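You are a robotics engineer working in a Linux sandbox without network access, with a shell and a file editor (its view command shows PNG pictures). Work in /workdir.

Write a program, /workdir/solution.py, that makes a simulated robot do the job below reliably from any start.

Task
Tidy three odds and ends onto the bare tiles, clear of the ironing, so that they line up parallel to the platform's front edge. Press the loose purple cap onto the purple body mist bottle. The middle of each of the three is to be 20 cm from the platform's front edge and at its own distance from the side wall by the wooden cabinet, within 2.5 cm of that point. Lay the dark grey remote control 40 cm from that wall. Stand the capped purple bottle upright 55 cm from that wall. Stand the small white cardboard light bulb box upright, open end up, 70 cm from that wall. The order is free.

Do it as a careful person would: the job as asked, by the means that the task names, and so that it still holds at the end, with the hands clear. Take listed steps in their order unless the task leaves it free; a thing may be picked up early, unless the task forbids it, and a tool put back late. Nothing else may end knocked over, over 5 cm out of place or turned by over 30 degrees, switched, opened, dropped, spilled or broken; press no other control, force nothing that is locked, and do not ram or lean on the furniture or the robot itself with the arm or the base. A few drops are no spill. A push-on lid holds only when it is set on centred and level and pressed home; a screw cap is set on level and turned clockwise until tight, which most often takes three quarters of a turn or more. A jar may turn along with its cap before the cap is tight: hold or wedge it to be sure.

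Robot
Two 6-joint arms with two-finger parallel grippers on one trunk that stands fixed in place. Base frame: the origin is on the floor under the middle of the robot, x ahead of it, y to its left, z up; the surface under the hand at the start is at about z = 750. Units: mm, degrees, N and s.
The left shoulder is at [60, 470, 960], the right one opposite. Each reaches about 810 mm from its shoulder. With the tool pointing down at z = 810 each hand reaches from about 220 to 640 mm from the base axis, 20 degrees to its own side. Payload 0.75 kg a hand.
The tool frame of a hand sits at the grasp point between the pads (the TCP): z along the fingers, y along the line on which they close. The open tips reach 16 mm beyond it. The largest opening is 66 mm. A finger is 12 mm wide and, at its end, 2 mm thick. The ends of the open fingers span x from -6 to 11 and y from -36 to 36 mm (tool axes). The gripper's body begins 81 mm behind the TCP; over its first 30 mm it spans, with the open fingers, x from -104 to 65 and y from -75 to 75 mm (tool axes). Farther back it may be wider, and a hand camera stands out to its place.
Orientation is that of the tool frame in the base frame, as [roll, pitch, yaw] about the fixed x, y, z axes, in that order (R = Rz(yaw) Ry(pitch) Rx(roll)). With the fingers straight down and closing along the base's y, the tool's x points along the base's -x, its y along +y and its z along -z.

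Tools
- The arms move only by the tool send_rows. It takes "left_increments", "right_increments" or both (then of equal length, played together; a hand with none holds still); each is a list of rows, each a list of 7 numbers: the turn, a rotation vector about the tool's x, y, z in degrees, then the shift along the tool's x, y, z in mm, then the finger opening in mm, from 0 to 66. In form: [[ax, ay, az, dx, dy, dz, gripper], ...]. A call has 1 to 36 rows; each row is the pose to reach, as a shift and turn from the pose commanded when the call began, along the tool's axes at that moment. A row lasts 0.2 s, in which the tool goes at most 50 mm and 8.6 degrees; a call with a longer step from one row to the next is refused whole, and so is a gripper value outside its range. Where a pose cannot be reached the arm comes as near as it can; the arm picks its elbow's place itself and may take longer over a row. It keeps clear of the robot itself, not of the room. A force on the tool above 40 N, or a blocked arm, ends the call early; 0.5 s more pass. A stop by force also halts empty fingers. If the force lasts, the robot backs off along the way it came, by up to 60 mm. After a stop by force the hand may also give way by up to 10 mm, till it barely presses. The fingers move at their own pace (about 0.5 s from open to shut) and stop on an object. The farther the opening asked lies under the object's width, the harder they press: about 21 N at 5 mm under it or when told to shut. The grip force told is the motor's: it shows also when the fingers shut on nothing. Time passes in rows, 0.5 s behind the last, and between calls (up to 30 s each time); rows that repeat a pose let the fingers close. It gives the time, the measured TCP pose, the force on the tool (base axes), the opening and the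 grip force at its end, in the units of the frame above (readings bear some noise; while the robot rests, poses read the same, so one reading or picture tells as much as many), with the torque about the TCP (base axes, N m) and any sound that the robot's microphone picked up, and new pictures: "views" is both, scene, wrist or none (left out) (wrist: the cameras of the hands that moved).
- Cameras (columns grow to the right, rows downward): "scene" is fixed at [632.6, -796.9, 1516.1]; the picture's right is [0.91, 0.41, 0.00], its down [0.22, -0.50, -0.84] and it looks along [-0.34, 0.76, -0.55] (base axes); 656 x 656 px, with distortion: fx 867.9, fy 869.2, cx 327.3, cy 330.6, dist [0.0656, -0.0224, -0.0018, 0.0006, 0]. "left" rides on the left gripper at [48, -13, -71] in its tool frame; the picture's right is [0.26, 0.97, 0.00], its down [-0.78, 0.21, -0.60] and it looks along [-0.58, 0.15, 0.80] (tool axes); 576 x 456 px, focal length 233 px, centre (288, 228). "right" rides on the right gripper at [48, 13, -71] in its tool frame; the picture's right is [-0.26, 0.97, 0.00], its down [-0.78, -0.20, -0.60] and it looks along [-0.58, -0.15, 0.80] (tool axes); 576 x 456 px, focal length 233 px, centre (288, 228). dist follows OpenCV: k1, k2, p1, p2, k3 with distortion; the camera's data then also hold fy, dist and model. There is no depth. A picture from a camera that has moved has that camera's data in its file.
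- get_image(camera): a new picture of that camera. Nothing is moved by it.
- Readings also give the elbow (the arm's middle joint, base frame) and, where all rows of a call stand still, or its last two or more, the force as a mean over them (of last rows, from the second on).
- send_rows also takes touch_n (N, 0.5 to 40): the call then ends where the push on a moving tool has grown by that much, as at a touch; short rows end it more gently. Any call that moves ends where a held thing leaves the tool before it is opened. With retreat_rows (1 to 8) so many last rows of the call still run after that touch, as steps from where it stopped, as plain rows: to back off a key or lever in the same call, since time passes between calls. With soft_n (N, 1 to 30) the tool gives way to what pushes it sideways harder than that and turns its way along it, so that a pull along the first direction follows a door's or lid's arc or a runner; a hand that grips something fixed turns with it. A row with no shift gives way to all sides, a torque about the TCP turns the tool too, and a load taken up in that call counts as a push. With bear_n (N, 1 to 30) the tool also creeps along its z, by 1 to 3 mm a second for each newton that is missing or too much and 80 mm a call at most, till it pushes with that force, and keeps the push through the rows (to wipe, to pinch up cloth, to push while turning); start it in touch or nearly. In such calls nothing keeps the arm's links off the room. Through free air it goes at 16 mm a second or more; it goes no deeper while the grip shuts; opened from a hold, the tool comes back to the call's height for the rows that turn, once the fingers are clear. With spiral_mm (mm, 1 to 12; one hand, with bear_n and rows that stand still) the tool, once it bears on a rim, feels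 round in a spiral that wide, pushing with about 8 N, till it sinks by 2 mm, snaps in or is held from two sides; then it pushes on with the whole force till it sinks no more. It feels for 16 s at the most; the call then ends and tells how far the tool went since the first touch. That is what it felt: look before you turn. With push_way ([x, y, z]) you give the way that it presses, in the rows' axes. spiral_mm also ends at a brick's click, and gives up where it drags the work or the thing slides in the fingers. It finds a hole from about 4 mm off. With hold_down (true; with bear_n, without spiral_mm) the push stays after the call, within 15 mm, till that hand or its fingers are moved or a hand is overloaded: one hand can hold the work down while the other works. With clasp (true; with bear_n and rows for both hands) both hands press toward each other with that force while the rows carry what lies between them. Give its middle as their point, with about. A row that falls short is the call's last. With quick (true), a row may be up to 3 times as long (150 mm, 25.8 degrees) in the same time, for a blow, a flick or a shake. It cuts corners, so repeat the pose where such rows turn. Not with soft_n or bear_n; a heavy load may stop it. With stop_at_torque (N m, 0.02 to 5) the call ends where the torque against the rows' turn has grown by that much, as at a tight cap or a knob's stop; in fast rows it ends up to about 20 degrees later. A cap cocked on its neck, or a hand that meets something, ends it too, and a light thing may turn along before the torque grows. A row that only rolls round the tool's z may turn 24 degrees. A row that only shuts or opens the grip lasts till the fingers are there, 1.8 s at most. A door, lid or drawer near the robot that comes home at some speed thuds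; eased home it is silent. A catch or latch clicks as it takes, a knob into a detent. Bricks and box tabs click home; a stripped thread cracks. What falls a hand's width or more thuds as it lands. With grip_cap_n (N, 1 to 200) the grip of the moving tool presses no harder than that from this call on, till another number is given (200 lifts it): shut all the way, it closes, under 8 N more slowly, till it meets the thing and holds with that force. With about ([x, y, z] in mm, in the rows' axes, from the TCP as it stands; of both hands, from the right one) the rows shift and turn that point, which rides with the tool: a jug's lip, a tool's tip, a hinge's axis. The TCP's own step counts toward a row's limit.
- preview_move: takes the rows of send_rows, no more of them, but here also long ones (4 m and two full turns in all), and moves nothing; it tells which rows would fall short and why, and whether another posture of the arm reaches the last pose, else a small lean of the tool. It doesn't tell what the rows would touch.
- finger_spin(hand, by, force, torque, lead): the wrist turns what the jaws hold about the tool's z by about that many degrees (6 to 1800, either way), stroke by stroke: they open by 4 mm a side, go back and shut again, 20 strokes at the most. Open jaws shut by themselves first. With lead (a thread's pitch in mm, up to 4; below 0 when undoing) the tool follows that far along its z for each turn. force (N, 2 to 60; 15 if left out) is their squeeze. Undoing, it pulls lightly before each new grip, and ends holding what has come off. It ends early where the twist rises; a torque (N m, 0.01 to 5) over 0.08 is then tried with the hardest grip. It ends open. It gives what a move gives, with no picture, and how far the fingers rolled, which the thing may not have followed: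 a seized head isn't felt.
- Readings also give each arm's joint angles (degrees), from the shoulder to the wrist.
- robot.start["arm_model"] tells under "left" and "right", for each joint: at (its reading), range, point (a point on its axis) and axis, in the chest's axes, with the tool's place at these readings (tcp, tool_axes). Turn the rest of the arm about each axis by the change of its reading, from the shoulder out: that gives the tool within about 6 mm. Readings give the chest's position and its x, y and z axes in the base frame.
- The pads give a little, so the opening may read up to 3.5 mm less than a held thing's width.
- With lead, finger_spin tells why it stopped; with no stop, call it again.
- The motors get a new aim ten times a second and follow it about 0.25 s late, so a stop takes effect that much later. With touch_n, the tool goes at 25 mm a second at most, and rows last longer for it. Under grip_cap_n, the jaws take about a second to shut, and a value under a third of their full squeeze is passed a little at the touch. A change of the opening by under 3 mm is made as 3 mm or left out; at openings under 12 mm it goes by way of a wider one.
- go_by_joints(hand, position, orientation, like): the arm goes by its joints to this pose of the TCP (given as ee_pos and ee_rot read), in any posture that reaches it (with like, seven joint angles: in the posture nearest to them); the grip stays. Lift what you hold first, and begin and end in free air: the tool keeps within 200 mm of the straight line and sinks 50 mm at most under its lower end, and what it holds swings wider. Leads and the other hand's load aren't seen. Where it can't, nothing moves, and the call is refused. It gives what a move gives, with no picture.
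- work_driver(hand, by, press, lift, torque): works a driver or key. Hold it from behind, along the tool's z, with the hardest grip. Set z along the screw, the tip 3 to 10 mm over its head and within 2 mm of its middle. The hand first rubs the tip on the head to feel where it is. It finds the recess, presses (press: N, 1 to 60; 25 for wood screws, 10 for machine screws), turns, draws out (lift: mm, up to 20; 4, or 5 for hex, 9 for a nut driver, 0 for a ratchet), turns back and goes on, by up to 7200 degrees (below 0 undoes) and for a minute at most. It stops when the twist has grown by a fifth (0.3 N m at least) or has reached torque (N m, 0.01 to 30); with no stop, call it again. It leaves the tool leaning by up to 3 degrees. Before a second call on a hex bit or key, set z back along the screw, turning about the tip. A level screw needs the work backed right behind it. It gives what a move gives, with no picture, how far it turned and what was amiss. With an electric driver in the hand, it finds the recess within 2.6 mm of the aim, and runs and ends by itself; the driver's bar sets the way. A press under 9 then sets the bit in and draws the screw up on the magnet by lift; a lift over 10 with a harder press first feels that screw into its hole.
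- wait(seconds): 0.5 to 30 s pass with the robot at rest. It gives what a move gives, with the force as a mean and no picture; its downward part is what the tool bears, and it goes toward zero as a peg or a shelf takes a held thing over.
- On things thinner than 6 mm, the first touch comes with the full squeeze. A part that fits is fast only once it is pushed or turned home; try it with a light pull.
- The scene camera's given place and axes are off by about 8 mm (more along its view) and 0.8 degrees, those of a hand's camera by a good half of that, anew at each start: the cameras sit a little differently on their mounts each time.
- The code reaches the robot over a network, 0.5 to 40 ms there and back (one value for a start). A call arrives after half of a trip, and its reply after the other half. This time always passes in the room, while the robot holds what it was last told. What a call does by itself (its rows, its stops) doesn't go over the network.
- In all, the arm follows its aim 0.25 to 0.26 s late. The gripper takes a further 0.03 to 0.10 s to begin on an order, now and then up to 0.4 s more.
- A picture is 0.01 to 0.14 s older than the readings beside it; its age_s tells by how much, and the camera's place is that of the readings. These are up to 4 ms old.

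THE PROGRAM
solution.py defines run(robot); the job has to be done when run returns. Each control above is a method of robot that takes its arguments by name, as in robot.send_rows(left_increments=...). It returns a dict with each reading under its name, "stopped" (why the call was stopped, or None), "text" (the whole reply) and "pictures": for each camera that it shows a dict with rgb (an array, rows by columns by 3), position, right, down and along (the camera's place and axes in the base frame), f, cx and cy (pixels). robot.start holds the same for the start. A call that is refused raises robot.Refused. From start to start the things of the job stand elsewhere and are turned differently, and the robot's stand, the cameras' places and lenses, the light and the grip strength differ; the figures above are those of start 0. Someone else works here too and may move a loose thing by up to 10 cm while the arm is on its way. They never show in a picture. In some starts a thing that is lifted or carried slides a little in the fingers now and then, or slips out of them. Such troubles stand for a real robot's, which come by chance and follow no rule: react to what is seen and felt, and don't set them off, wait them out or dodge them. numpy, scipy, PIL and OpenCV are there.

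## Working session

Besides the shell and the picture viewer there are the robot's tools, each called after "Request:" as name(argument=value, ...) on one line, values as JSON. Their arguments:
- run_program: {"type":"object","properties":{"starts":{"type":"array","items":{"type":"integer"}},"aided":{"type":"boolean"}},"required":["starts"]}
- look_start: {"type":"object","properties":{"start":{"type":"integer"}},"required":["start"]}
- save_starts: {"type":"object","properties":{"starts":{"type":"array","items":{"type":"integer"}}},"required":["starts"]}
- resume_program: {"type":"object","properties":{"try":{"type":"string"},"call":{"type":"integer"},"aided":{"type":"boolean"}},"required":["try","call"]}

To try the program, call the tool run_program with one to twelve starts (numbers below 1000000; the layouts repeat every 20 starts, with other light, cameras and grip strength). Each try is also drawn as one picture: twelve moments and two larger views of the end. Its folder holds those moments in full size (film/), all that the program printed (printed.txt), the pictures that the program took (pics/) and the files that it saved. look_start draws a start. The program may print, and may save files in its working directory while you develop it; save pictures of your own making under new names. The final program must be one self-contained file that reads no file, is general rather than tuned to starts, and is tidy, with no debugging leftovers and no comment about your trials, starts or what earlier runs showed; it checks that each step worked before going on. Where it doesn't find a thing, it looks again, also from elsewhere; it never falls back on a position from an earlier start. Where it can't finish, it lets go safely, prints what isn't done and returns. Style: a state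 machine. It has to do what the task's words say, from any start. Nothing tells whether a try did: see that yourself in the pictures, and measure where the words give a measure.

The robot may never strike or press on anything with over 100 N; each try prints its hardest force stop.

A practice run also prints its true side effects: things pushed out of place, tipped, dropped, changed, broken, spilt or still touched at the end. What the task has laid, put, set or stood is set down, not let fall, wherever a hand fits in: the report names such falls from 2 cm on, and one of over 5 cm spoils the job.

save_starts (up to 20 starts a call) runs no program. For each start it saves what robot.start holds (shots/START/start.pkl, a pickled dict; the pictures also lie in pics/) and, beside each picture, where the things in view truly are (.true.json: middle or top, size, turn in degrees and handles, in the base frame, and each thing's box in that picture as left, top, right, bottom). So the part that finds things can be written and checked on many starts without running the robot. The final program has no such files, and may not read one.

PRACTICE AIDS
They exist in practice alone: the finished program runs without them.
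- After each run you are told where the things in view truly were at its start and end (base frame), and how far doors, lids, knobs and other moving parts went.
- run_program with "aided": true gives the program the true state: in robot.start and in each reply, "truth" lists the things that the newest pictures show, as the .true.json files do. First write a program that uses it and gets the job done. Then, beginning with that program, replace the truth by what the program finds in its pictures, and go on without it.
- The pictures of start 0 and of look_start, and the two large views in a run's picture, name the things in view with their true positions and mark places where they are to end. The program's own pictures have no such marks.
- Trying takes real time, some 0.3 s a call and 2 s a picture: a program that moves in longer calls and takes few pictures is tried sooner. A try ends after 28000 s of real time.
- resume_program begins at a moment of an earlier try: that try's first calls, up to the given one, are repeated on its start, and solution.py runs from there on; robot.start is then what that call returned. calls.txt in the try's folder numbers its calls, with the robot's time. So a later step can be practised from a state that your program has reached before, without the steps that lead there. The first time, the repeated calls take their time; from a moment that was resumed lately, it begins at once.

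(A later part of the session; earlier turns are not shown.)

```bash
cd /workdir; cat src/a_base.py src/b_calib.py src/c_motion.py
```

```text
"""Caps the body mist bottle and lines it up with the remote control and the light bulb box.

The arms and cameras are calibrated on the tile joints and the fingertips, the front edge and the
side wall are measured in the pictures, and a state machine then looks, picks, carries, sets down
and checks until everything is in its place.  Lengths are in mm, angles in radians unless a name or
comment says degrees.
"""
import copy

import numpy as np
import cv2
from scipy import ndimage as ndi
from scipy.spatial import cKDTree
from scipy.spatial.transform import Rotation

HANDS = ("left", "right")
UP = np.array([0.0, 0.0, 1.0])
FLOOR = 750.0
TILE = 400.0
OPEN = 66.0
DEG = np.pi / 180


# ---------------------------------------------------------------- geometry

def cross(a, b):
    a, b = np.asarray(a), np.asarray(b)
    return a[..., [1, 2, 0]] * b[..., [2, 0, 1]] - a[..., [2, 0, 1]] * b[..., [1, 2, 0]]


def unit(v):
    return v / np.maximum(np.linalg.norm(v, axis=-1, keepdims=True), 1e-12)


def turn(vector):
    """The rotation matrix of a rotation vector."""
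    return cv2.Rodrigues(np.asarray(vector, float))[0]


def turn_vector(matrix):
    return Rotation.from_matrix(matrix).as_rotvec()


def wrap(angle, period=2 * np.pi):
    return (angle + period / 2) % period - period / 2


def heading(angle):
    return np.array([np.cos(angle), np.sin(angle), 0.0])


def bearing(v):
    return np.arctan2(v[1], v[0])


def angle_between(a, b):
    return np.arccos(np.clip(unit(a) @ unit(b), -1, 1))


class Pose:
    """A rigid frame: rotation R and origin p."""

    def __init__(self, R, p):
        self.R, self.p = np.array(R, float), np.array(p, float)

    def __matmul__(self, other):
        return Pose(self.R @ other.R, self.R @ other.p + self.p)

    def inverse(self):
        return Pose(self.R.T, -self.R.T @ self.p)

    def apply(self, points):
        return np.asarray(points) @ self.R.T + self.p

    def local(self, points):
        return (np.asarray(points) - self.p) @ self.R

    def shifted(self, by):
        return Pose(self.R, self.p + by)

    def nudged(self, twist):
        """Shifted by twist[:3] and turned about its own origin by twist[3:], in the outer axes."""
        return Pose(turn(twist[3:]) @ self.R, self.p + twist[:3])

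    def twist_to(self, other):
        return np.r_[other.p - self.p, turn_vector(other.R @ self.R.T)]


def attitude(azimuth, tilt=0.0):
    """Tool axes with level jaws: the fingers point down, leaning out by tilt toward azimuth."""
    return turn(UP * azimuth) @ turn([0, -tilt, 0]) @ np.diag([-1.0, 1.0, -1.0])


def sample(image, uv):
    """Bilinear values of an image at picture coordinates (pixel middles lie at .5)."""
    uv = np.asarray(uv)
    at = [uv[..., 1] - 0.5, uv[..., 0] - 0.5]
    if image.ndim == 2:
        return ndi.map_coordinates(image, at, order=1, mode="nearest")
    return np.stack([sample(image[..., k], uv) for k in range(image.shape[2])], -1)


# ---------------------------------------------------------------- kinematics

class Chain:
    """The six turning joints of one arm, as the robot describes them."""
    USED = [0, 1, 3, 4, 5, 6]

    def __init__(self, start, hand):
        model = start["arm_model"][hand]
        chest = Pose(np.array(start["chest axes"]).T, start["chest position"])
        self.zero = np.array(model["at"])[self.USED] * DEG
        self.limits = np.array(model["range"])[self.USED] * DEG
        self.points = chest.apply(np.array(model["point"])[self.USED])
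        self.axes = unit(np.array(model["axis"])[self.USED] @ chest.R.T)
        tool = chest @ Pose(np.array(model["tool_axes"]).T, model["tcp"])
        self.tool = Pose(Rotation.from_matrix(tool.R).as_matrix(), tool.p)
        self.shoulder = self.points[1]
        self.straight, points, axes = self.frames(np.zeros(6))
        self.sense = np.where(np.abs(axes[:, 2]) > 0.5, np.sign(axes[:, 2]), 1)
        self.crank = angle_between(points[2] - points[1], UP)
        self.lengths = np.linalg.norm(np.diff([*points[[1, 2, 4]], self.straight.p], axis=0), axis=1)

    def frames(self, q):
        """The tool's pose, and a point on each joint's axis with that axis."""
        R, t = np.eye(3), np.zeros(3)
        points, axes = np.empty((6, 3)), np.empty((6, 3))
        for j in range(6):
            points[j], axes[j] = R @ self.points[j] + t, R @ self.axes[j]
            R = R @ turn(self.axes[j] * (q[j] - self.zero[j]))
            t = points[j] - R @ self.points[j]
        return Pose(R @ self.tool.R, R @ self.tool.p + t), points, axes

    def forward(self, q):
        return self.frames(q)[0]

    def solve(self, pose, q):
        """Joint angles near q that reach the pose, or None."""
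        q = np.array(q, float)
        scale = np.array([1, 1, 1, 200, 200, 200.0])
        for _ in range(25):
            now, points, axes = self.frames(q)
            miss = now.twist_to(pose) * scale
            if miss @ miss < 1e-4:
                return q
            jac = np.vstack([cross(axes, now.p - points).T, 200 * axes.T])
            step = np.linalg.solve(jac.T @ jac + np.eye(6), jac.T @ miss)
            q += step * min(1.0, 0.5 / np.abs(step).max())
        return None

    def posture(self, pose):
        """Joint angles for a pose with the elbow up and the wrist bent forward, or None."""
        upper, fore, hand = self.lengths
        wrist = pose.p - hand * pose.R[:, 2] - self.shoulder
        reach = np.linalg.norm(wrist)
        if not 100 < reach < upper + fore:
            return None
        lean, swing = angle_between(wrist, UP), bearing(wrist)
        shoulder = lean - np.arccos((upper ** 2 + reach ** 2 - fore ** 2) / (2 * upper * reach)) - self.crank
        forearm = lean + np.arccos((fore ** 2 + reach ** 2 - upper ** 2) / (2 * fore * reach))
        rest = (turn(UP * swing) @ turn([0, forearm, 0])).T @ pose.R @ self.straight.R.T
        return self.sense * [swing, shoulder, forearm - shoulder, bearing(rest[:, 2]),
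                             np.arccos(np.clip(rest[2, 2], -1, 1)), np.arctan2(rest[2, 1], -rest[2, 0])]


# ---------------------------------------------------------------- pictures

def ridge_points(rgb, sigma):
    """Middles of thin dark lines on a pale, even ground: column, row and angle of the normal."""
    colour = rgb.astype(np.float32) + 4
    light = np.log(colour.mean(2))
    gx, gy, gxx, gyy, gxy = (ndi.gaussian_filter(light, sigma, order=order)
                             for order in ((0, 1), (1, 0), (0, 2), (2, 0), (1, 1)))
    root = np.sqrt((gxx - gyy) ** 2 + 4 * gxy ** 2)
    across, along = (gxx + gyy + root) / 2, (gxx + gyy - root) / 2
    angle = 0.5 * np.arctan2(2 * gxy, gxx - gyy)
    normal = np.stack([np.cos(angle), np.sin(angle)], -1)
    offset = -normal * ((gx * normal[..., 0] + gy * normal[..., 1]) / np.maximum(across, 1e-9))[..., None]
    peak = (across * sigma ** 2 > 0.016) & (np.abs(along) < 0.5 * across) & (np.abs(offset).max(2) <= 0.55)
    peak[:3] = peak[-3:] = peak[:, :3] = peak[:, -3:] = False
    uv = np.argwhere(peak)[:, ::-1] + 0.5 + offset[peak]
    side = normal[peak] * 2.6 * sigma
    smooth = ndi.gaussian_filter(light, 0.8)
    a, b = sample(smooth, uv + side), sample(smooth, uv - side)
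    depth = np.minimum(a, b) - sample(smooth, uv)
    keep = (depth > 0.035) & (depth < 0.9) & (np.abs(a - b) < 0.6 * depth + 0.02) & (np.minimum(a, b) > np.log(55))
    tint = np.log(cv2.GaussianBlur(colour, (0, 0), 1.2))
    for way in (1.5, -1.5):
        red, green, blue = sample(tint, uv + way * side).T
        keep &= (red - blue > -0.08) & (red - blue < 0.42) & (np.abs(red - green) < 0.22)
    return np.c_[uv, angle[peak]][keep]


def straight_runs(points, least=30, most=12):
    """Groups oriented points into straight runs; gives two points on each run and its size."""
    runs = []
    if len(points) < least:
        return runs
    centre = points[:, :2].mean(0)
    uv = points[:, :2] - centre
    normals = np.c_[np.cos(points[:, 2]), np.sin(points[:, 2])]
    angles = np.arange(0, 180, 0.5) * DEG
    ways = np.c_[np.cos(angles), np.sin(angles)]
    voter, way = np.nonzero(np.abs(normals @ ways.T) > np.cos(9 * DEG))
    cell = way * 1000 + np.round((uv[voter] * ways[way]).sum(1) / 2 + 500).astype(int)
    unused = np.ones(len(uv), bool)
    for _ in range(3 * most):
        votes = np.bincount(cell[unused[voter]], minlength=1)
        if votes.max() < 0.6 * least or len(runs) >= most:
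            break
        seed = np.zeros(len(uv), bool)
        seed[voter[cell == votes.argmax()]] = True
        member = seed & unused
        for tolerance in (1.5, 1.0, 0.8, 0.8):
            middle = uv[member].mean(0)
            along, normal = np.linalg.svd(uv[member] - middle, full_matrices=False)[2]
            aligned = unused & (np.abs(normals @ normal) > np.cos(14 * DEG))
            gap = np.abs((uv - middle) @ normal)
            member = aligned & (gap < tolerance)
            place = (uv[member] - middle) @ along
            member[member] = (np.abs(place[:, None] - place) < 8).sum(1) >= 6
            if member.sum() < 5:
                break
        unused &= ~seed
        if member.sum() >= least:
            unused &= ~(aligned & (gap < 2.5))
            ends = np.percentile((uv[member] - middle) @ along, [12, 88])
            runs.append((centre + middle + ends[:, None] * along, int(member.sum())))
    return runs


def dark_lines(rgb):
    fine, coarse = ridge_points(rgb, 1.1), ridge_points(rgb, 2.2)
    if len(fine) and len(coarse):
        fine = fine[cKDTree(coarse[:, :2]).query(fine[:, :2])[0] > 2.5]
    return straight_runs(np.vstack([fine, coarse]))


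class View:
    """One picture of a hand's camera, with the posture in which it was taken."""

    def __init__(self, camera, picture, q, drift, opening):
        self.camera, self.q, self.drift, self.opening = camera, q, drift, opening
        self.focal = np.array([picture["f"], picture.get("fy", picture["f"])])
        self.centre = np.array([picture["cx"], picture["cy"]])
        self.rgb = picture["rgb"]
        if picture.get("dist") is not None:
            lens = np.array([[self.focal[0], 0, self.centre[0] - 0.5], [0, self.focal[1], self.centre[1] - 0.5], [0, 0, 1]])
            self.rgb = cv2.undistort(self.rgb, lens, np.array(picture["dist"], float))
        axes = np.array([picture["right"], picture["down"], picture["along"]]).T
        self.given = Pose(Rotation.from_matrix(axes).as_matrix(), picture["position"])
        self.pose, self.tool = self.given, None
        self.slack = np.zeros(6)
        lines = dark_lines(self.rgb)
        self.line_rays = self.rays(np.array([ends for ends, _ in lines]).reshape(-1, 2, 2))
        self.line_sizes = np.array([size for _, size in lines], float)
        self.lines_used = 0

    def rays(self, uv):
        """Directions of picture points in the camera's own axes."""
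        flat = (uv - self.centre) / self.focal
        return np.concatenate([flat, np.ones_like(flat[..., :1])], -1)

    def pixels(self, local):
        return np.where(local[..., 2:] > 5, local[..., :2] / np.maximum(local[..., 2:], 5) * self.focal + self.centre, -1e4)

    def project(self, points):
        return self.pixels(self.pose.local(points))

    def inside(self, uv, margin=2):
        return ((uv > margin) & (uv < np.array(self.rgb.shape[1::-1]) - margin)).all(-1)

    def on_level(self, rays, z):
        """Where rays meet a level plane; very far off for those that miss it."""
        way = rays @ self.pose.R.T
        return self.pose.p + way * ((z - self.pose.p[2]) / np.minimum(way[..., 2], -1e-4))[..., None]


# ---------------------------------------------------------------- calibration

# The three straight edges that outline a fingertip, in tool axes with y counted from the pad outward.
FINGER_EDGES = np.array([[[8.5, 3.6, 12.0], [11.3, 8.8, 0.0]],
                         [[6.7, 0.15, 16.1], [-1.3, 0.0, 15.9]],
                         [[-2.9, 0.4, 12.0], [-12.4, 3.1, -14.0]]])


def finger_outline(opening, per_edge=10):
    """Points along the fingertips' edges, each with a second point farther along the same edge."""
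    share = np.linspace(0, 1, per_edge)[:, None, None]
    way = FINGER_EDGES[:, 1] - FINGER_EDGES[:, 0]
    points = (FINGER_EDGES[:, 0] + share * way).reshape(-1, 3) + [0, opening / 2, 0]
    ahead = points + np.tile(unit(way) * [[-1], [1], [1]], (per_edge, 1))
    mirror = np.array([1, -1, 1])
    return np.vstack([points, points * mirror]), np.vstack([ahead, (2 * points - ahead) * mirror])


class Calibration:
    """Joint offsets, camera mounts and the tile grid, fitted to all the pictures taken so far."""
    GRID = slice(0, 4)
    ARM = {"left": 4, "right": 20}
    ARM_SPREAD = np.r_[np.array([1, 0.7, 0.7, 2.5, 2.5, 2.5]) * DEG, 5, 5, 5, np.full(3, 0.5 * DEG),
                       0.08 * DEG, np.full(3, 0.3 * DEG)]
    SPREAD = np.r_[500, 500, 3 * DEG, 1.5, ARM_SPREAD, ARM_SPREAD]
    SLACK = np.array([0.05, 0.07, 0.07, 0.1, 0.1, 0.15]) * DEG
    PLAY = np.array([1, 0.7, 1, 1, 1, 2])

    def __init__(self, chains, mounts):
        self.chains, self.given_mounts = chains, mounts
        self.x = np.zeros(len(self.SPREAD))
        self.x[3] = FLOOR
        self.prior = self.x.copy()
        self.views = []
        self.fingers = {}

    @property
    def floor(self):
        return self.x[3]

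    @property
    def grid(self):
        """The frame of the tiles, with its origin where two joints cross."""
        return Pose(turn(UP * self.x[2]), self.x[[0, 1, 3]])

    def arm(self, hand):
        return self.x[self.ARM[hand]:self.ARM[hand] + 16]

    def mount(self, hand):
        return self.given_mounts[hand].nudged(self.arm(hand)[6:12])

    def joint_terms(self, hand, q, drift):
        """How the arm's sixteen numbers bend its joints: offset, play and sag under its weight."""
        tool, points, axes = self.chains[hand].frames(q)
        terms = np.zeros((6, 16))
        terms[:, :6] = np.eye(6)
        terms[:, 12] = -self.PLAY * drift
        lever = cross(tool.p - 100 * tool.R[:, 2] - points, -UP)
        terms[[1, 2, 4], [13, 14, 15]] = (lever * axes).sum(1)[[1, 2, 4]] / [500, 300, 100]
        return terms

    def bend(self, hand, q, drift):
        return self.joint_terms(hand, q, drift) @ self.arm(hand)

    def locate(self, view):
        """Sets the view's pose; gives how that pose moves with the numbers and with the view's slack."""
        by_x = np.zeros((6, len(self.x)))
        hand, first = view.camera, self.ARM[view.camera]
        terms = self.joint_terms(hand, view.q, view.drift)
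        view.tool, points, axes = self.chains[hand].frames(view.q + terms @ self.arm(hand) + view.slack)
        view.pose = view.tool @ self.mount(hand)
        by_joint = np.vstack([cross(axes, view.pose.p - points).T, axes.T])
        by_x[:, first:first + 16] = by_joint @ terms
        by_x[:3, first + 6:first + 9] = by_x[3:, first + 9:first + 12] = view.tool.R
        return by_x, by_joint
< truncated lines 354-404 >
...lf.views if v.camera == hand and v.opening > OPEN - 1]
        gray = np.minimum(np.max([v.rgb.mean(2, dtype=np.float32) for v in views], 0), 130)
        soft = ndi.gaussian_filter(gray, 1.5)
        view, given = views[-1], self.given_mounts[hand]
        normal = self.finger_pixels(hand, view, given)[1]
        shifts = np.mgrid[-15:15.1:1.2, -15:15.1:1.2, -15:15.1:1.5].reshape(3, -1).T
        uv = view.pixels(given.local(finger_outline(view.opening)[0] - shifts[:, None]))
        best = (sample(soft, uv + 2.5 * normal) - sample(soft, uv - 2.5 * normal)).sum(1).argmax()
        steps = np.arange(-4, 4.01, 0.1)
        slope = ndi.gaussian_filter1d(sample(gray, uv[best][:, None] + steps[:, None] * normal[:, None]),
                                      8, axis=1, order=1, mode="nearest")
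        clear = slope.max(1) > 1
        if clear.sum() > 30:
            self.fingers[hand] = (view, uv[best] + steps[slope.argmax(1), None] * normal, clear)
            self.arm(hand)[6:9] = shifts[best]
        return hand in self.fingers

    def finger_misses(self, hand):
        view, seen, clear = self.fingers[hand]
        mount = self.mount(hand)
        uv, normal = self.finger_pixels(hand, view, mount)
        moved = [self.finger_pixels(hand, view, mount.nudged(1e-4 * twist))[0] for twist in np.eye(6)]
        by_mount = np.array([((m - uv) * normal).sum(1) / 1e-4 for m in moved]).T
        return ((uv - seen) * normal).sum(1)[clear], by_mount[clear]

    def refine(self, scale):
        """One robust Gauss-Newton step; lines farther than a few times scale (pixels) hardly count."""
        info = np.diag(self.SPREAD ** -2.0)
        pull = info @ (self.prior - self.x)
        local = []
        for view in self.views:
            by_x, by_slack = self.locate(view)
            miss, by_pose, by_grid, size = self.line_misses(view)
            noise = 0.25 + 25 / size
            reach = np.maximum(scale * np.minimum(1, size / 150) if scale < 50 else scale, 2 * noise)
            trust = 1 / (1 + (miss ** 2).mean(1) / reach ** 2) ** 2
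            view.lines_used = int((trust > 0.4).sum())
            weight = np.repeat(np.sqrt(trust) / np.maximum(noise, reach / 3), 2)[:, None]
            jac = by_pose.reshape(-1, 6) @ by_x
            jac[:, self.GRID] += by_grid.reshape(-1, 4)
            jac, slack, miss = jac * weight, by_pose.reshape(-1, 6) @ by_slack * weight, miss.ravel() * weight[:, 0]
            inner = np.linalg.inv(slack.T @ slack + np.diag(self.SLACK ** -2.0))
            own, link = -slack.T @ miss - view.slack / self.SLACK ** 2, slack.T @ jac
            info += jac.T @ jac - link.T @ inner @ link
            pull += -jac.T @ miss - link.T @ inner @ own
            local.append((view, inner, own, link))
        for hand in self.fingers:
            miss, jac = self.finger_misses(hand)
            weight = 1 / (1 + (miss / max(scale, 0.6)) ** 2) / 0.8 ** 2
            part = slice(self.ARM[hand] + 6, self.ARM[hand] + 12)
            info[part, part] += jac.T @ (jac * weight[:, None])
            pull[part] -= jac.T @ (miss * weight)
        step = np.linalg.solve(info, pull)
        self.x += step
        for view, inner, own, link in local:
            view.slack = view.slack + inner @ (own - link @ step)

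    def fit(self, scales):
        for scale in scales:
            self.refine(scale)
        for view in self.views:
            self.locate(view)

    def solve(self):
        """Fits everything from scratch; says whether each hand has seen enough."""
        self.x = self.prior.copy()
        for view in self.views:
            view.slack = np.zeros(6)
        self.guess_grid()
        found = all([self.find_fingers(hand) for hand in HANDS])
        self.fit((25, 25, 16, 10, 6, 4, 2.5, 1.5, 1, 1))
        return found and all(sum(v.lines_used for v in self.views if v.camera == hand) >= 9 for hand in HANDS)

    def add(self, views):
        self.views += views
        self.fit((4, 2, 1))


# ---------------------------------------------------------------- motion

class Setback(Exception):
    """A step did not work out; the text says which."""


class Arm:
    """Keeps track of one arm's command, its joints and the friction that lies between the two."""
    SAG = np.array([0, -1.0, -1.0, 0, 0, 0])

    def __init__(self, hand, start):
        self.hand, self.chain = hand, Chain(start, hand)
        self.q = self.chain.zero.copy()
        self.drift, self.bias, self.stiction = np.zeros(6), np.zeros(6), np.ones(6)
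        self.doubt = np.tile(np.diag([(0.4 * DEG) ** 2, 0.2 ** 2]), (6, 1, 1))
        self.opening = OPEN
        self.read(start)
        self.command_is_reading()

    def read(self, reply):
        rot = Rotation.from_euler("xyz", reply[self.hand + "_ee_rot"], degrees=True).as_matrix()
        self.reading = Pose(rot, reply[self.hand + "_ee_pos"])
        rough = np.array(reply[self.hand + "_joint angles"])[Chain.USED] * DEG
        q = self.chain.solve(self.reading, rough)
        q = rough if q is None or np.abs(q - rough).max() > DEG else q
        self.moved, self.q = q - self.q, q
        self.drift = np.clip(self.drift + np.where(np.abs(self.moved) > 0.08 * DEG, self.moved / (0.2 * DEG), 0), -1, 1)
        self.width, self.grip = reply[self.hand + "_grip_width"], reply[self.hand + "_grip_force"]
        self.force = np.array(reply[self.hand + "_force"])

    def command_is_reading(self):
        self.command, self.q_command = self.reading, self.q.copy()
        self.doubt[:, 0, 0] += (0.2 * DEG) ** 2

    def band(self, q):
        """How far each joint trails its command; the shoulder's friction grows with the reach."""
        tool = self.chain.forward(q)
        reach = np.linalg.norm((tool.p - 100 * tool.R[:, 2] - self.chain.shoulder)[:2])
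        return np.array([0.11, 0.3 + 0.0019 * reach, 0.42, 0.1, 0.22, 0.2]) * DEG

    def ahead(self, q, way):
        """The command under which the joints just arrive at q, each moving its way (-1, 0 or 1)."""
        return q + self.bias + self.band(q) * (self.SAG + self.stiction * way)

    def learn_friction(self):
        """A joint that has just moved trails by its whole dead band, a resting one by less."""
        lead, band = self.q_command - self.ahead(self.q, 0), self.band(self.q)
        self.doubt[:, 0, 0] += (0.03 * DEG) ** 2 + (0.006 * np.linalg.norm(self.moved)) ** 2
        self.doubt[:, 1, 1] += 0.015 ** 2
        for j in range(6):
            resting = abs(self.moved[j]) < 0.15 * DEG
            way = np.sign(lead[j] if resting else self.moved[j])
            surprise = lead[j] - way * band[j] * self.stiction[j]
            if not resting or surprise * way > 0:
                seen = np.array([1, way * band[j]])
                gain = self.doubt[j] @ seen / (seen @ self.doubt[j] @ seen + (0.07 * DEG) ** 2)
                self.bias[j] += gain[0] * surprise
                self.stiction[j] = np.clip(self.stiction[j] + gain[1] * surprise, 0.4, 1.8)
                self.doubt[j] -= np.outer(gain, seen @ self.doubt[j])

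    def lead(self, path):
        """The joint commands that make the joints follow a path of joint angles."""
        commands, last, command = [], self.q, self.q_command
        for q in path:
            command = np.where(np.abs(q - last) > 0.04 * DEG, self.ahead(q, np.sign(q - last)), command + q - last)
            commands.append(command)
            last = q
        return commands

    def steps(self, commands):
        """The poses of joint commands, with more put in where a step would be too long for one row."""
        poses = [self.command]
        for q in commands:
            last = poses[-1]
            twist = last.twist_to(self.chain.forward(q))
            count = 1 + int(max(np.linalg.norm(twist[:3]) / 48, np.linalg.norm(twist[3:]) / (8 * DEG)))
            poses += [last.nudged(twist * k / count) for k in range(1, count + 1)]
        return poses[1:]

    def row(self, pose):
        step = self.command.inverse() @ pose
        return [*(turn_vector(step.R) / DEG).tolist(), *step.p.tolist(), float(self.opening)]


def eased(rows):
    """Shares of a way that starts and ends gently and is nowhere faster than one in so many rows."""
    count = int(np.ceil(1.25 * rows + 1e-6))
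    share = np.arange(1, count + 1) / count
    return share - 0.04 * np.sin(2 * np.pi * share)


class Rig:
    """The robot as seen through its calibration: all poses here are true poses."""

    def __init__(self, robot):
        self.robot = robot
        start = robot.start
        self.arms = {hand: Arm(hand, start) for hand in HANDS}
        views = [self.view(hand, start) for hand in HANDS]
        mounts = {view.camera: self.arms[view.camera].reading.inverse() @ view.given for view in views}
        self.calib = Calibration({hand: arm.chain for hand, arm in self.arms.items()}, mounts)
        self.calib.views += views
        self.heard = []

    def view(self, hand, reply):
        arm = self.arms[hand]
        return View(hand, reply["pictures"][hand], arm.q.copy(), arm.drift.copy(), arm.width)

    def take(self, *hands):
        return [self.view(hand, self.robot.get_image(camera=hand)) for hand in hands]

    def look(self, hand):
        view, = self.take(hand)
        self.calib.add([view])
        return view

    def tool(self, hand):
        arm = self.arms[hand]
        return arm.chain.forward(arm.q + self.calib.bend(hand, arm.q, arm.drift))

    def take_command(self):
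        """The command at the start is unknown, so each hand is sent to where it already is."""
        for hand, arm in self.arms.items():
            angles = Rotation.from_matrix(arm.reading.R).as_euler("xyz", degrees=True)
            arm.command_is_reading()
            arm.read(self.robot.go_by_joints(hand=hand, position=arm.reading.p.tolist(), orientation=angles.tolist()))

    def send(self, commands, **options):
        """Plays joint commands for one or both hands."""
        poses = {hand: self.arms[hand].steps(path) for hand, path in commands.items()}
        count = max(len(path) for path in poses.values())
        for first in range(0, count, 36):
            parts = {hand: (path + path[-1:] * count)[first:min(first + 36, count)] for hand, path in poses.items()}
            rows = {hand + "_increments": [self.arms[hand].row(pose) for pose in part] for hand, part in parts.items()}
            reply = self.robot.send_rows(**rows, **options)
            self.heard += [line for line in reply["text"].splitlines() if line.startswith("heard")]
            for hand, arm in self.arms.items():
                arm.read(reply)
                if hand in commands and reply["stopped"]:
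                    arm.command_is_reading()
                elif hand in commands:
                    arm.command, arm.q_command = parts[hand][-1], commands[hand][-1]
            if reply["stopped"]:
                raise Setback(reply["stopped"])

    def follow(self, paths, free=True):
        """Takes one or both hands through true joint angles; friction is learnt in free air only."""
        commands = {}
        for hand, path in paths.items():
            arm, motors = self.arms[hand], []
            drift, last = arm.drift, arm.q + self.calib.bend(hand, arm.q, arm.drift)
            for q in path:
                drift, last = np.clip(drift + (q - last) / (0.2 * DEG), -1, 1), q
                motors.append(q - self.calib.bend(hand, q, drift))
            commands[hand] = arm.lead(motors)
        self.send(commands)
        for hand in paths if free else ():
            self.arms[hand].learn_friction()

    def travel(self, goals):
        """Swings one or both hands by their joints, in an arc over the things, to poses high up."""
        paths = {}
        for hand, goal in goals.items():
            arm = self.arms[hand]
            here, there = arm.q + self.calib.bend(hand, arm.q, arm.drift), arm.chain.posture(goal)
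            if there is None:
                raise Setback("a pose is out of reach")
            share = eased((np.abs(there - here) / (np.array([4, 4, 5, 7, 6, 7]) * DEG)).max())[:, None]
            arc = min(5 * DEG, np.linalg.norm(goal.p - self.tool(hand).p) / 3000) * np.eye(6)[1]
            paths[hand] = here + share * (there - here) - np.sin(np.pi * share) * arc
        self.follow(paths)

    def move(self, hand, *goals, pace=25, free=True):
        """Moves the tool along straight lines through the goals, by at most pace in a row."""
        arm, at, path = self.arms[hand], self.tool(hand), []
        q = arm.q
        for goal in goals:
            twist = at.twist_to(goal)
            for share in eased(max(np.linalg.norm(twist[:3]) / pace, np.linalg.norm(twist[3:]) / ((1 + pace / 5) * DEG))):
                q = arm.chain.solve(at.nudged(twist * share), q)
                if q is None:
                    raise Setback("a pose is out of reach")
                path.append(q)
            at = goal
        self.follow({hand: path}, free)

    def settle(self, hand, goal, within=(1.0, 1.0, 1.0), tries=5):
        """Corrects what friction has left over, to within so much ahead, across the jaws and upward."""
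        across = goal.R[:, 1]
        for _ in range(tries):
            miss = self.tool(hand).twist_to(goal)
            if (np.abs([cross(across, UP) @ miss[:3], across @ miss[:3], miss[2]]) < within).all():
                break
            self.move(hand, goal, pace=10)

    def lower(self, hand, goal, within=None):
        """Feels its way down to the goal in short steps; says whether it got there unhindered."""
        arm, pushes = self.arms[hand], []
        height = max(self.tool(hand).p[2] - goal.p[2], 1)
        for left in np.linspace(height, 0, int(np.ceil(height / 8)) + 1)[1:]:
            step = goal.shifted(UP * left)
            self.move(hand, step, pace=6, free=False)
            pushes.append(arm.force[2])
            lag = self.tool(hand).p[2] - step.p[2]
            if lag > 7 or (lag > 1 and pushes[-1] > min(22, np.median(pushes[:-1] or [22]) + 8)):
                self.relax(hand)
                return False
            if left > 0:
                arm.learn_friction()
                if within:
                    self.settle(hand, step, within, tries=2)
        return True

    def bear_down(self, hand, pose, depth):
        """Deepens the command by a step, and takes out what the tool has drifted sideways from the pose."""
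        arm = self.arms[hand]
        twist = self.tool(hand).twist_to(pose)
        twist[2] = -depth
        q = arm.chain.solve(arm.command.nudged(twist), arm.q_command)
        if q is None:
            raise Setback("a pose is out of reach")
        self.send({hand: [q] * 2})

    def relax(self, hand):
        arm = self.arms[hand]
        self.send({hand: [arm.ahead(arm.q, 0)]})

    def jaws(self, hand, opening, force=200):
        arm = self.arms[hand]
        arm.opening = opening
        self.send({hand: [arm.q_command] * 5}, grip_cap_n=force)
```

```bash
cd /workdir; cat src/d_things.py; cat src/f_plan.py
```

```text
# ---------------------------------------------------------------- shapes

def rings(sections, count=48):
    """Points on level rings, each a rounded rectangle: height, half length, half width, corner radius."""
    angle = (np.arange(count) + 0.5) * 2 * np.pi / count
    way = np.c_[np.cos(angle), np.sin(angle)]
    return np.vstack([np.c_[np.sign(way) * [a - r, b - r] + way * r, np.full(count, z)] for z, a, b, r in sections])


def lathe(*profile):
    return rings([(z, r, r, r) for z, r in profile])


def block(low, high, spacing=25):
    axes = [np.linspace(a, b, int(np.ceil((b - a) / spacing)) + 1) for a, b in zip(low, high)]
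    return np.stack(np.meshgrid(*axes), -1).reshape(-1, 3)


def finger(opening, side):
    """Points that enclose one finger, in tool axes."""
    sections = np.array([[-81, -32, 30, 44], [-62, -26, 27, 44], [-40, -21, 23, 36], [-20, -15, 17, 20], [0, -8, 12, 10], [16, -2, 8, 2.5]])
    z = np.r_[-81:0:13.5, 0, 8, 16]
    low, high, thick = (np.interp(z, sections[:, 0], sections[:, k]) for k in (1, 2, 3))
    return np.vstack([np.c_[low + a * (high - low), side * (opening / 2 + b * thick), z] for a in (0, 0.5, 1) for b in (0, 0.5, 1)])


BODY = np.vstack([block((-104, -75, -111), (65, 75, -81)), block((28, -38, -102), (80, 38, -55)),
                  block((-70, -70, -230), (70, 70, -130), 35)])
GRIPPER = np.vstack([BODY, finger(OPEN, 1), finger(OPEN, -1)])


class Mark:
    """A convex part of a thing that shows in one shade: a solid, or a patch that faces one way.

    Its true outline may be off by rough; a faint one may be lighter or darker than what is round it.
    """

    def __init__(self, points, shade, facing=None, rough=0.0, faint=False):
        self.points, self.shade, self.facing, self.rough, self.faint = points, shade, facing, rough, faint
        low, high = points.min(0), points.max(0)
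        self.centre = (low + high) / 2
        spokes = points[np.linspace(0, len(points), 14, endpoint=False).astype(int)] - self.centre
        self.probes = self.centre + np.vstack([0.85 * spokes, 0.4 * spokes[::2]])
        self.area = np.sort(high - low)[1:].prod()


class Thing:
    """A thing of the job. Its frame lies in the middle of its foot, z up its axis, y across the grip."""

    def __init__(self, name, size, marks, turns, grip_height, grip_force):
        self.name, self.half, self.height = name, np.array(size[:2]) / 2, size[2]
        self.marks, self.turns = marks, turns
        self.grip_height, self.grip_force = grip_height, grip_force
        self.round = turns > 4
        self.pose = None

    @property
    def parts(self):
        return [mark.points for mark in self.marks if mark.facing is None]

    def middle(self, pose=None):
        return (pose or self.pose).apply(UP * self.height / 2)

    def shell(self):
        return np.vstack(self.parts)

    def squeezed(self, width):
        """A copy that is no wider across the grip than that."""
        twin, scale = copy.copy(self), [1, min(1, width / np.ptp(self.shell()[:, 1])), 1]
        twin.marks = [Mark(m.points * scale, m.shade, m.facing, m.rough, m.faint) for m in self.marks]
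        return twin

    def lean(self):
        return angle_between(self.pose.R[:, 2], UP)

    def frames(self, pose):
        """The frames that fit the thing just as well, since it looks the same when turned."""
        return [pose @ Pose(turn(UP * 2 * np.pi * k / self.turns), np.zeros(3)) for k in range(self.turns)]

    def rests(self):
        """The ways in which it can stand or lie on a floor at height 0, with its first mark over the origin."""
        spins = [turn(UP * angle * DEG) for angle in range(0, 360, 15)]
        lying = [spin @ turn([0, np.pi / 2, 0]) for spin in spins] if self.height > self.half.min() else []
        return [self.level(Pose(R, -R @ self.marks[0].centre), 0) for R in spins[:24 // self.turns] + lying]

    def level(self, pose, floor):
        """The nearest pose in which it stands or lies flat on the floor."""
        ups = np.array([UP, -UP] + [heading(2 * np.pi * k / self.turns) for k in range(self.turns)])
        R = turn(cross(pose.R @ ups[(ups @ pose.R[2]).argmax()], UP)) @ pose.R
        return Pose(R, [*(self.middle(pose) - R[:, 2] * self.height / 2)[:2], floor - (self.shell() @ R[2]).min()])

    def gap(self, points, pose=None):
        """The least distance of points from the block or cylinder that encloses the thing."""
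        local = (pose or self.pose).local(points)
        side = np.hypot(local[:, 0], local[:, 1])[:, None] - self.half[0] if self.round else np.abs(local[:, :2]) - self.half
        out = np.c_[side, np.abs(local[:, 2] - self.height / 2) - self.height / 2]
        return (np.linalg.norm(np.maximum(out, 0), axis=1) + np.minimum(out.max(1), 0)).min()


SEAT = 117.5    # height of the cap's rim over the bottle's foot when it is home


def make_things():
    bottle = [Mark(lathe((0, 21.2), (107, 21.2)), "purple"),
              Mark(lathe((107, 21.2), (115.6, 19), (120.5, 9)), "purple"),
              Mark(lathe((120.5, 9), (136, 7.7)), "purple")]
    cap = [Mark(lathe((0, 21.4), (31, 21.5), (32, 20.5)), "purple"),
           Mark(lathe((31.6, 21)), "purple", facing=UP, rough=0.5, faint=True)]
    box = [Mark(rings([(120, 24.2, 24.2, 8)]), "brown", facing=UP, rough=1),
           Mark(rings([(0, 27, 27, 4), (10, 30, 30, 4), (85, 30, 30, 4), (120, 25, 25, 8)]), "white", rough=2, faint=True)]
    remote = [Mark(rings([(0, 71, 18, 10), (3, 75, 22, 13), (12, 75, 22, 13), (15, 73, 20, 11)]), "grey", rough=1)]
    return (Thing("bottle", (43, 43, 136), bottle, turns=24, grip_height=85, grip_force=25),
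            Thing("cap", (43, 43, 32), cap, turns=24, grip_height=22, grip_force=20),
            Thing("box", (62, 62, 120), box, turns=4, grip_height=76, grip_force=18),
            Thing("remote", (150, 44, 17), remote, turns=2, grip_height=20.5, grip_force=25))


# ---------------------------------------------------------------- planning

HIGH = 180      # over the tiles, a tool this high passes over everything
LIFT = 25       # a thing is carried this high
FROM_EDGE = 200
FROM_WALL = {"remote": 400, "bottle": 550, "box": 700}


def above(tool):
    return tool.shifted(UP * max(FLOOR + HIGH - tool.p[2], 40))


def viewpoint(tool):
    """A high pose from which the hand's camera sees what the tool is to take."""
    high, back = above(tool), -tool.R[:, 2] * [1, 1, 0]
    return high.shifted(back * min((high.p[2] - tool.p[2]) / max(-tool.R[2, 2], 0.1), 220))


class Move:
    """One pick and place: the thing's frame goes from start by way of the route to the target."""

    def __init__(self, hand, thing, grasp, start, route, target):
        self.hand, self.thing, self.grasp = hand, thing, grasp
        self.start, self.route, self.target = start, route, target
        self.first_grasp, self.onto_bottle = grasp, False


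class Planner:
    """Finds moves that the arms can reach without touching anything else."""

    def __init__(self, rig, things, site):
        self.rig, self.things, self.site = rig, things, site
        self.bottle, self.cap = things[:2]

    def spot(self, from_edge, from_wall):
        return self.site.apply([from_edge, -from_wall, 0])

    def goal(self, thing):
        return self.spot(FROM_EDGE, FROM_WALL[thing.name])

    def room(self, points, others):
        """The least distance of points from other things, the wall and the robot's own table."""
        table = np.maximum(points[:, 0] - 170, points[:, 2] - 845).min()
        return min([table, -self.site.local(points)[:, 1].max()] + [thing.gap(points) for thing in others])

    def strain(self, hand, tool):
        """How awkward a pose is for the arm; it grows toward a stretched elbow and a straight wrist."""
        chain = self.rig.arms[hand].chain
        q = chain.posture(tool)
        if q is None or np.minimum(q - chain.limits[:, 0], chain.limits[:, 1] - q).min() < 5 * DEG:
            return np.inf
        elbow, roll, bend, spin = q[2:] / DEG
        if elbow < 30 or bend < 18:
            return np.inf
        return max(0, 55 - elbow) / 15 + max(0, 36 - bend) / 8 + (roll / 100) ** 2 + (spin / 80) ** 2

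    def stances(self, hand, thing, frames, grasp, others):
        """The best frames of the thing for the hand to come down on with this grasp, and their costs."""
        found = []
        for frame, cost in frames:
            tool = frame @ grasp
            if tool.R[2, 2] > -0.15 or abs(tool.R[2, 1]) > 0.15 or self.strain(hand, tool) == np.inf:
                continue
            poses = [tool, tool.shifted(UP * 35), above(tool), viewpoint(tool)]
            strain, body = max(self.strain(hand, pose) for pose in poses), tool.apply(BODY)
            if strain == np.inf or body[:, 2].min() < FLOOR + 6 or thing.gap(body, frame) < 3:
                continue
            room = min(self.room(pose.apply(GRIPPER), others) for pose in poses)
            if room > 6:
                tilt = np.arcsin(-tool.R[2, 0]) / DEG
                askew = tool.R[:, 1] @ heading(bearing(tool.p - self.rig.arms[hand].chain.shoulder))
                found.append((cost + strain + max(0, 30 - room) / 10 + ((tilt - 15) / 25) ** 2 + askew ** 2, frame))
        return sorted(found, key=lambda item: item[0])[:3]

    def passable(self, hand, thing, grasp, frames, others):
        shell = thing.shell()[::3]
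        for a, b in zip(frames, frames[1:]):
            a, b = a @ grasp, b @ grasp
            twist = a.twist_to(b)
            for share in np.linspace(0, 1, 2 + int(np.linalg.norm(twist[:3]) / 15 + np.linalg.norm(twist[3:]) / (8 * DEG))):
                tool = a.nudged(twist * share)
                load = (tool @ grasp.inverse()).apply(shell)
                if (self.room(load, others) < 10 or self.room(tool.apply(GRIPPER), others) < 6
                        or self.strain(hand, tool) == np.inf):
                    return False
        return True

    def route(self, hand, thing, grasp, start, target, others, lift):
        """The thing's frames along a level way from over its start to over its target, or None."""
        ends = [start @ grasp, target @ grasp]
        height = max(end.p[2] for end in ends) + lift
        first, last = (end.shifted(UP * (height - end.p[2])) for end in ends)
        twist = first.twist_to(last)
        side = cross(UP, unit(twist[:3]))
        detours = [[]] + [[first.nudged(twist * share).shifted(side * wide * sign)]
                          for wide in (35, 70, 110) for share in (0.5, 0.15, 0.85) for sign in (1, -1)]
        for detour in detours:
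            frames = [tool @ grasp.inverse() for tool in [first, *detour, last]]
            if self.passable(hand, thing, grasp, frames, others):
                return frames
        return None

    def carry(self, thing, targets, onto=None):
        """The easiest move that takes the thing to one of the target frames, or None."""
        others = [other for other in self.things if other is not thing and other.pose]
        beyond = [other for other in others if other is not onto]
        around = beyond if thing.pose.p[2] > FLOOR + SEAT - 20 and thing is self.cap else others
        starts = [(frame, 0) for frame in thing.frames(thing.pose)]
        point = UP * (thing.grip_height if thing.lean() < 135 * DEG else thing.height - thing.grip_height)
        options = []
        for hand in HANDS:
            for pitch in np.arange(-180, 180, 7.5) * DEG:
                grasp = Pose(attitude(0, pitch), point)
                picks = self.stances(hand, thing, starts, grasp, around)
                places = self.stances(hand, thing, targets, grasp, beyond) if picks else []
                options += [(a + b + np.linalg.norm(start.twist_to(target)[3:]) / 4, hand, grasp, start, target)
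                            for a, start in picks for b, target in places]
        for _, hand, grasp, start, target in sorted(options, key=lambda option: option[0])[:15]:
            route = self.route(hand, thing, grasp, start, target, beyond, 50 if onto else LIFT)
            if route:
                move = Move(hand, thing, grasp, start, route, target)
                move.onto_bottle = onto is not None
                return move
        return None

    def standing(self, thing, spot, square=False):
        """The thing's frames when it stands at a spot, with costs that favour sides parallel to the edge."""
        angles = (90, 270) if square and thing.turns == 2 else range(0, 360, 15)
        return [(Pose(self.site.R @ turn(UP * angle * DEG), spot), 1.5 * (square and thing.turns == 4 and angle % 90 > 0))
                for angle in angles]

    def direct(self, thing):
        """The move that finishes a thing: the cap goes onto the bottle, all else to its goal."""
        if thing is not self.cap:
            return self.carry(thing, self.standing(thing, self.goal(thing), square=True))
        if self.bottle.pose is None or max(self.bottle.lean(), thing.lean()) > 20 * DEG:
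            return None
        return self.carry(thing, self.standing(thing, self.bottle.pose.apply(UP * SEAT)), onto=self.bottle)

    def would_help(self, helper, pose, thing):
        kept, helper.pose = helper.pose, pose
        helps = self.direct(thing) is not None
        helper.pose = kept
        return helps

    def roundabout(self, thing, helpers, bare):
        """A move that makes the direct one possible: of something in the way, or of the thing to a handier spot."""
        spots = [self.spot(a, b) for a in range(70, 270, 45) for b in range(200, 1050, 50)]
        for helper in helpers:
            if helper is not thing and not self.would_help(helper, None, thing):
                continue
            others = [other for other in self.things if other is not helper and other.pose]
            radius = np.linalg.norm(helper.half)
            free = [spot for spot in spots if bare(spot, radius + 15) and self.room(spot[None] + UP * 10, others) > radius + 35]
            towards = helper.middle() if helper is not thing else self.spot(160, 680)
            free.sort(key=lambda spot: np.linalg.norm(spot - towards))
            if helper is not thing and helper is not self.cap:
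                move = self.direct(helper)
                if move and self.would_help(helper, move.target, thing):
                    return move
            for spot in free[:14]:
                move = self.carry(helper, self.standing(helper, spot))
                if move and self.would_help(helper, move.target, thing):
                    return move
        return None
```

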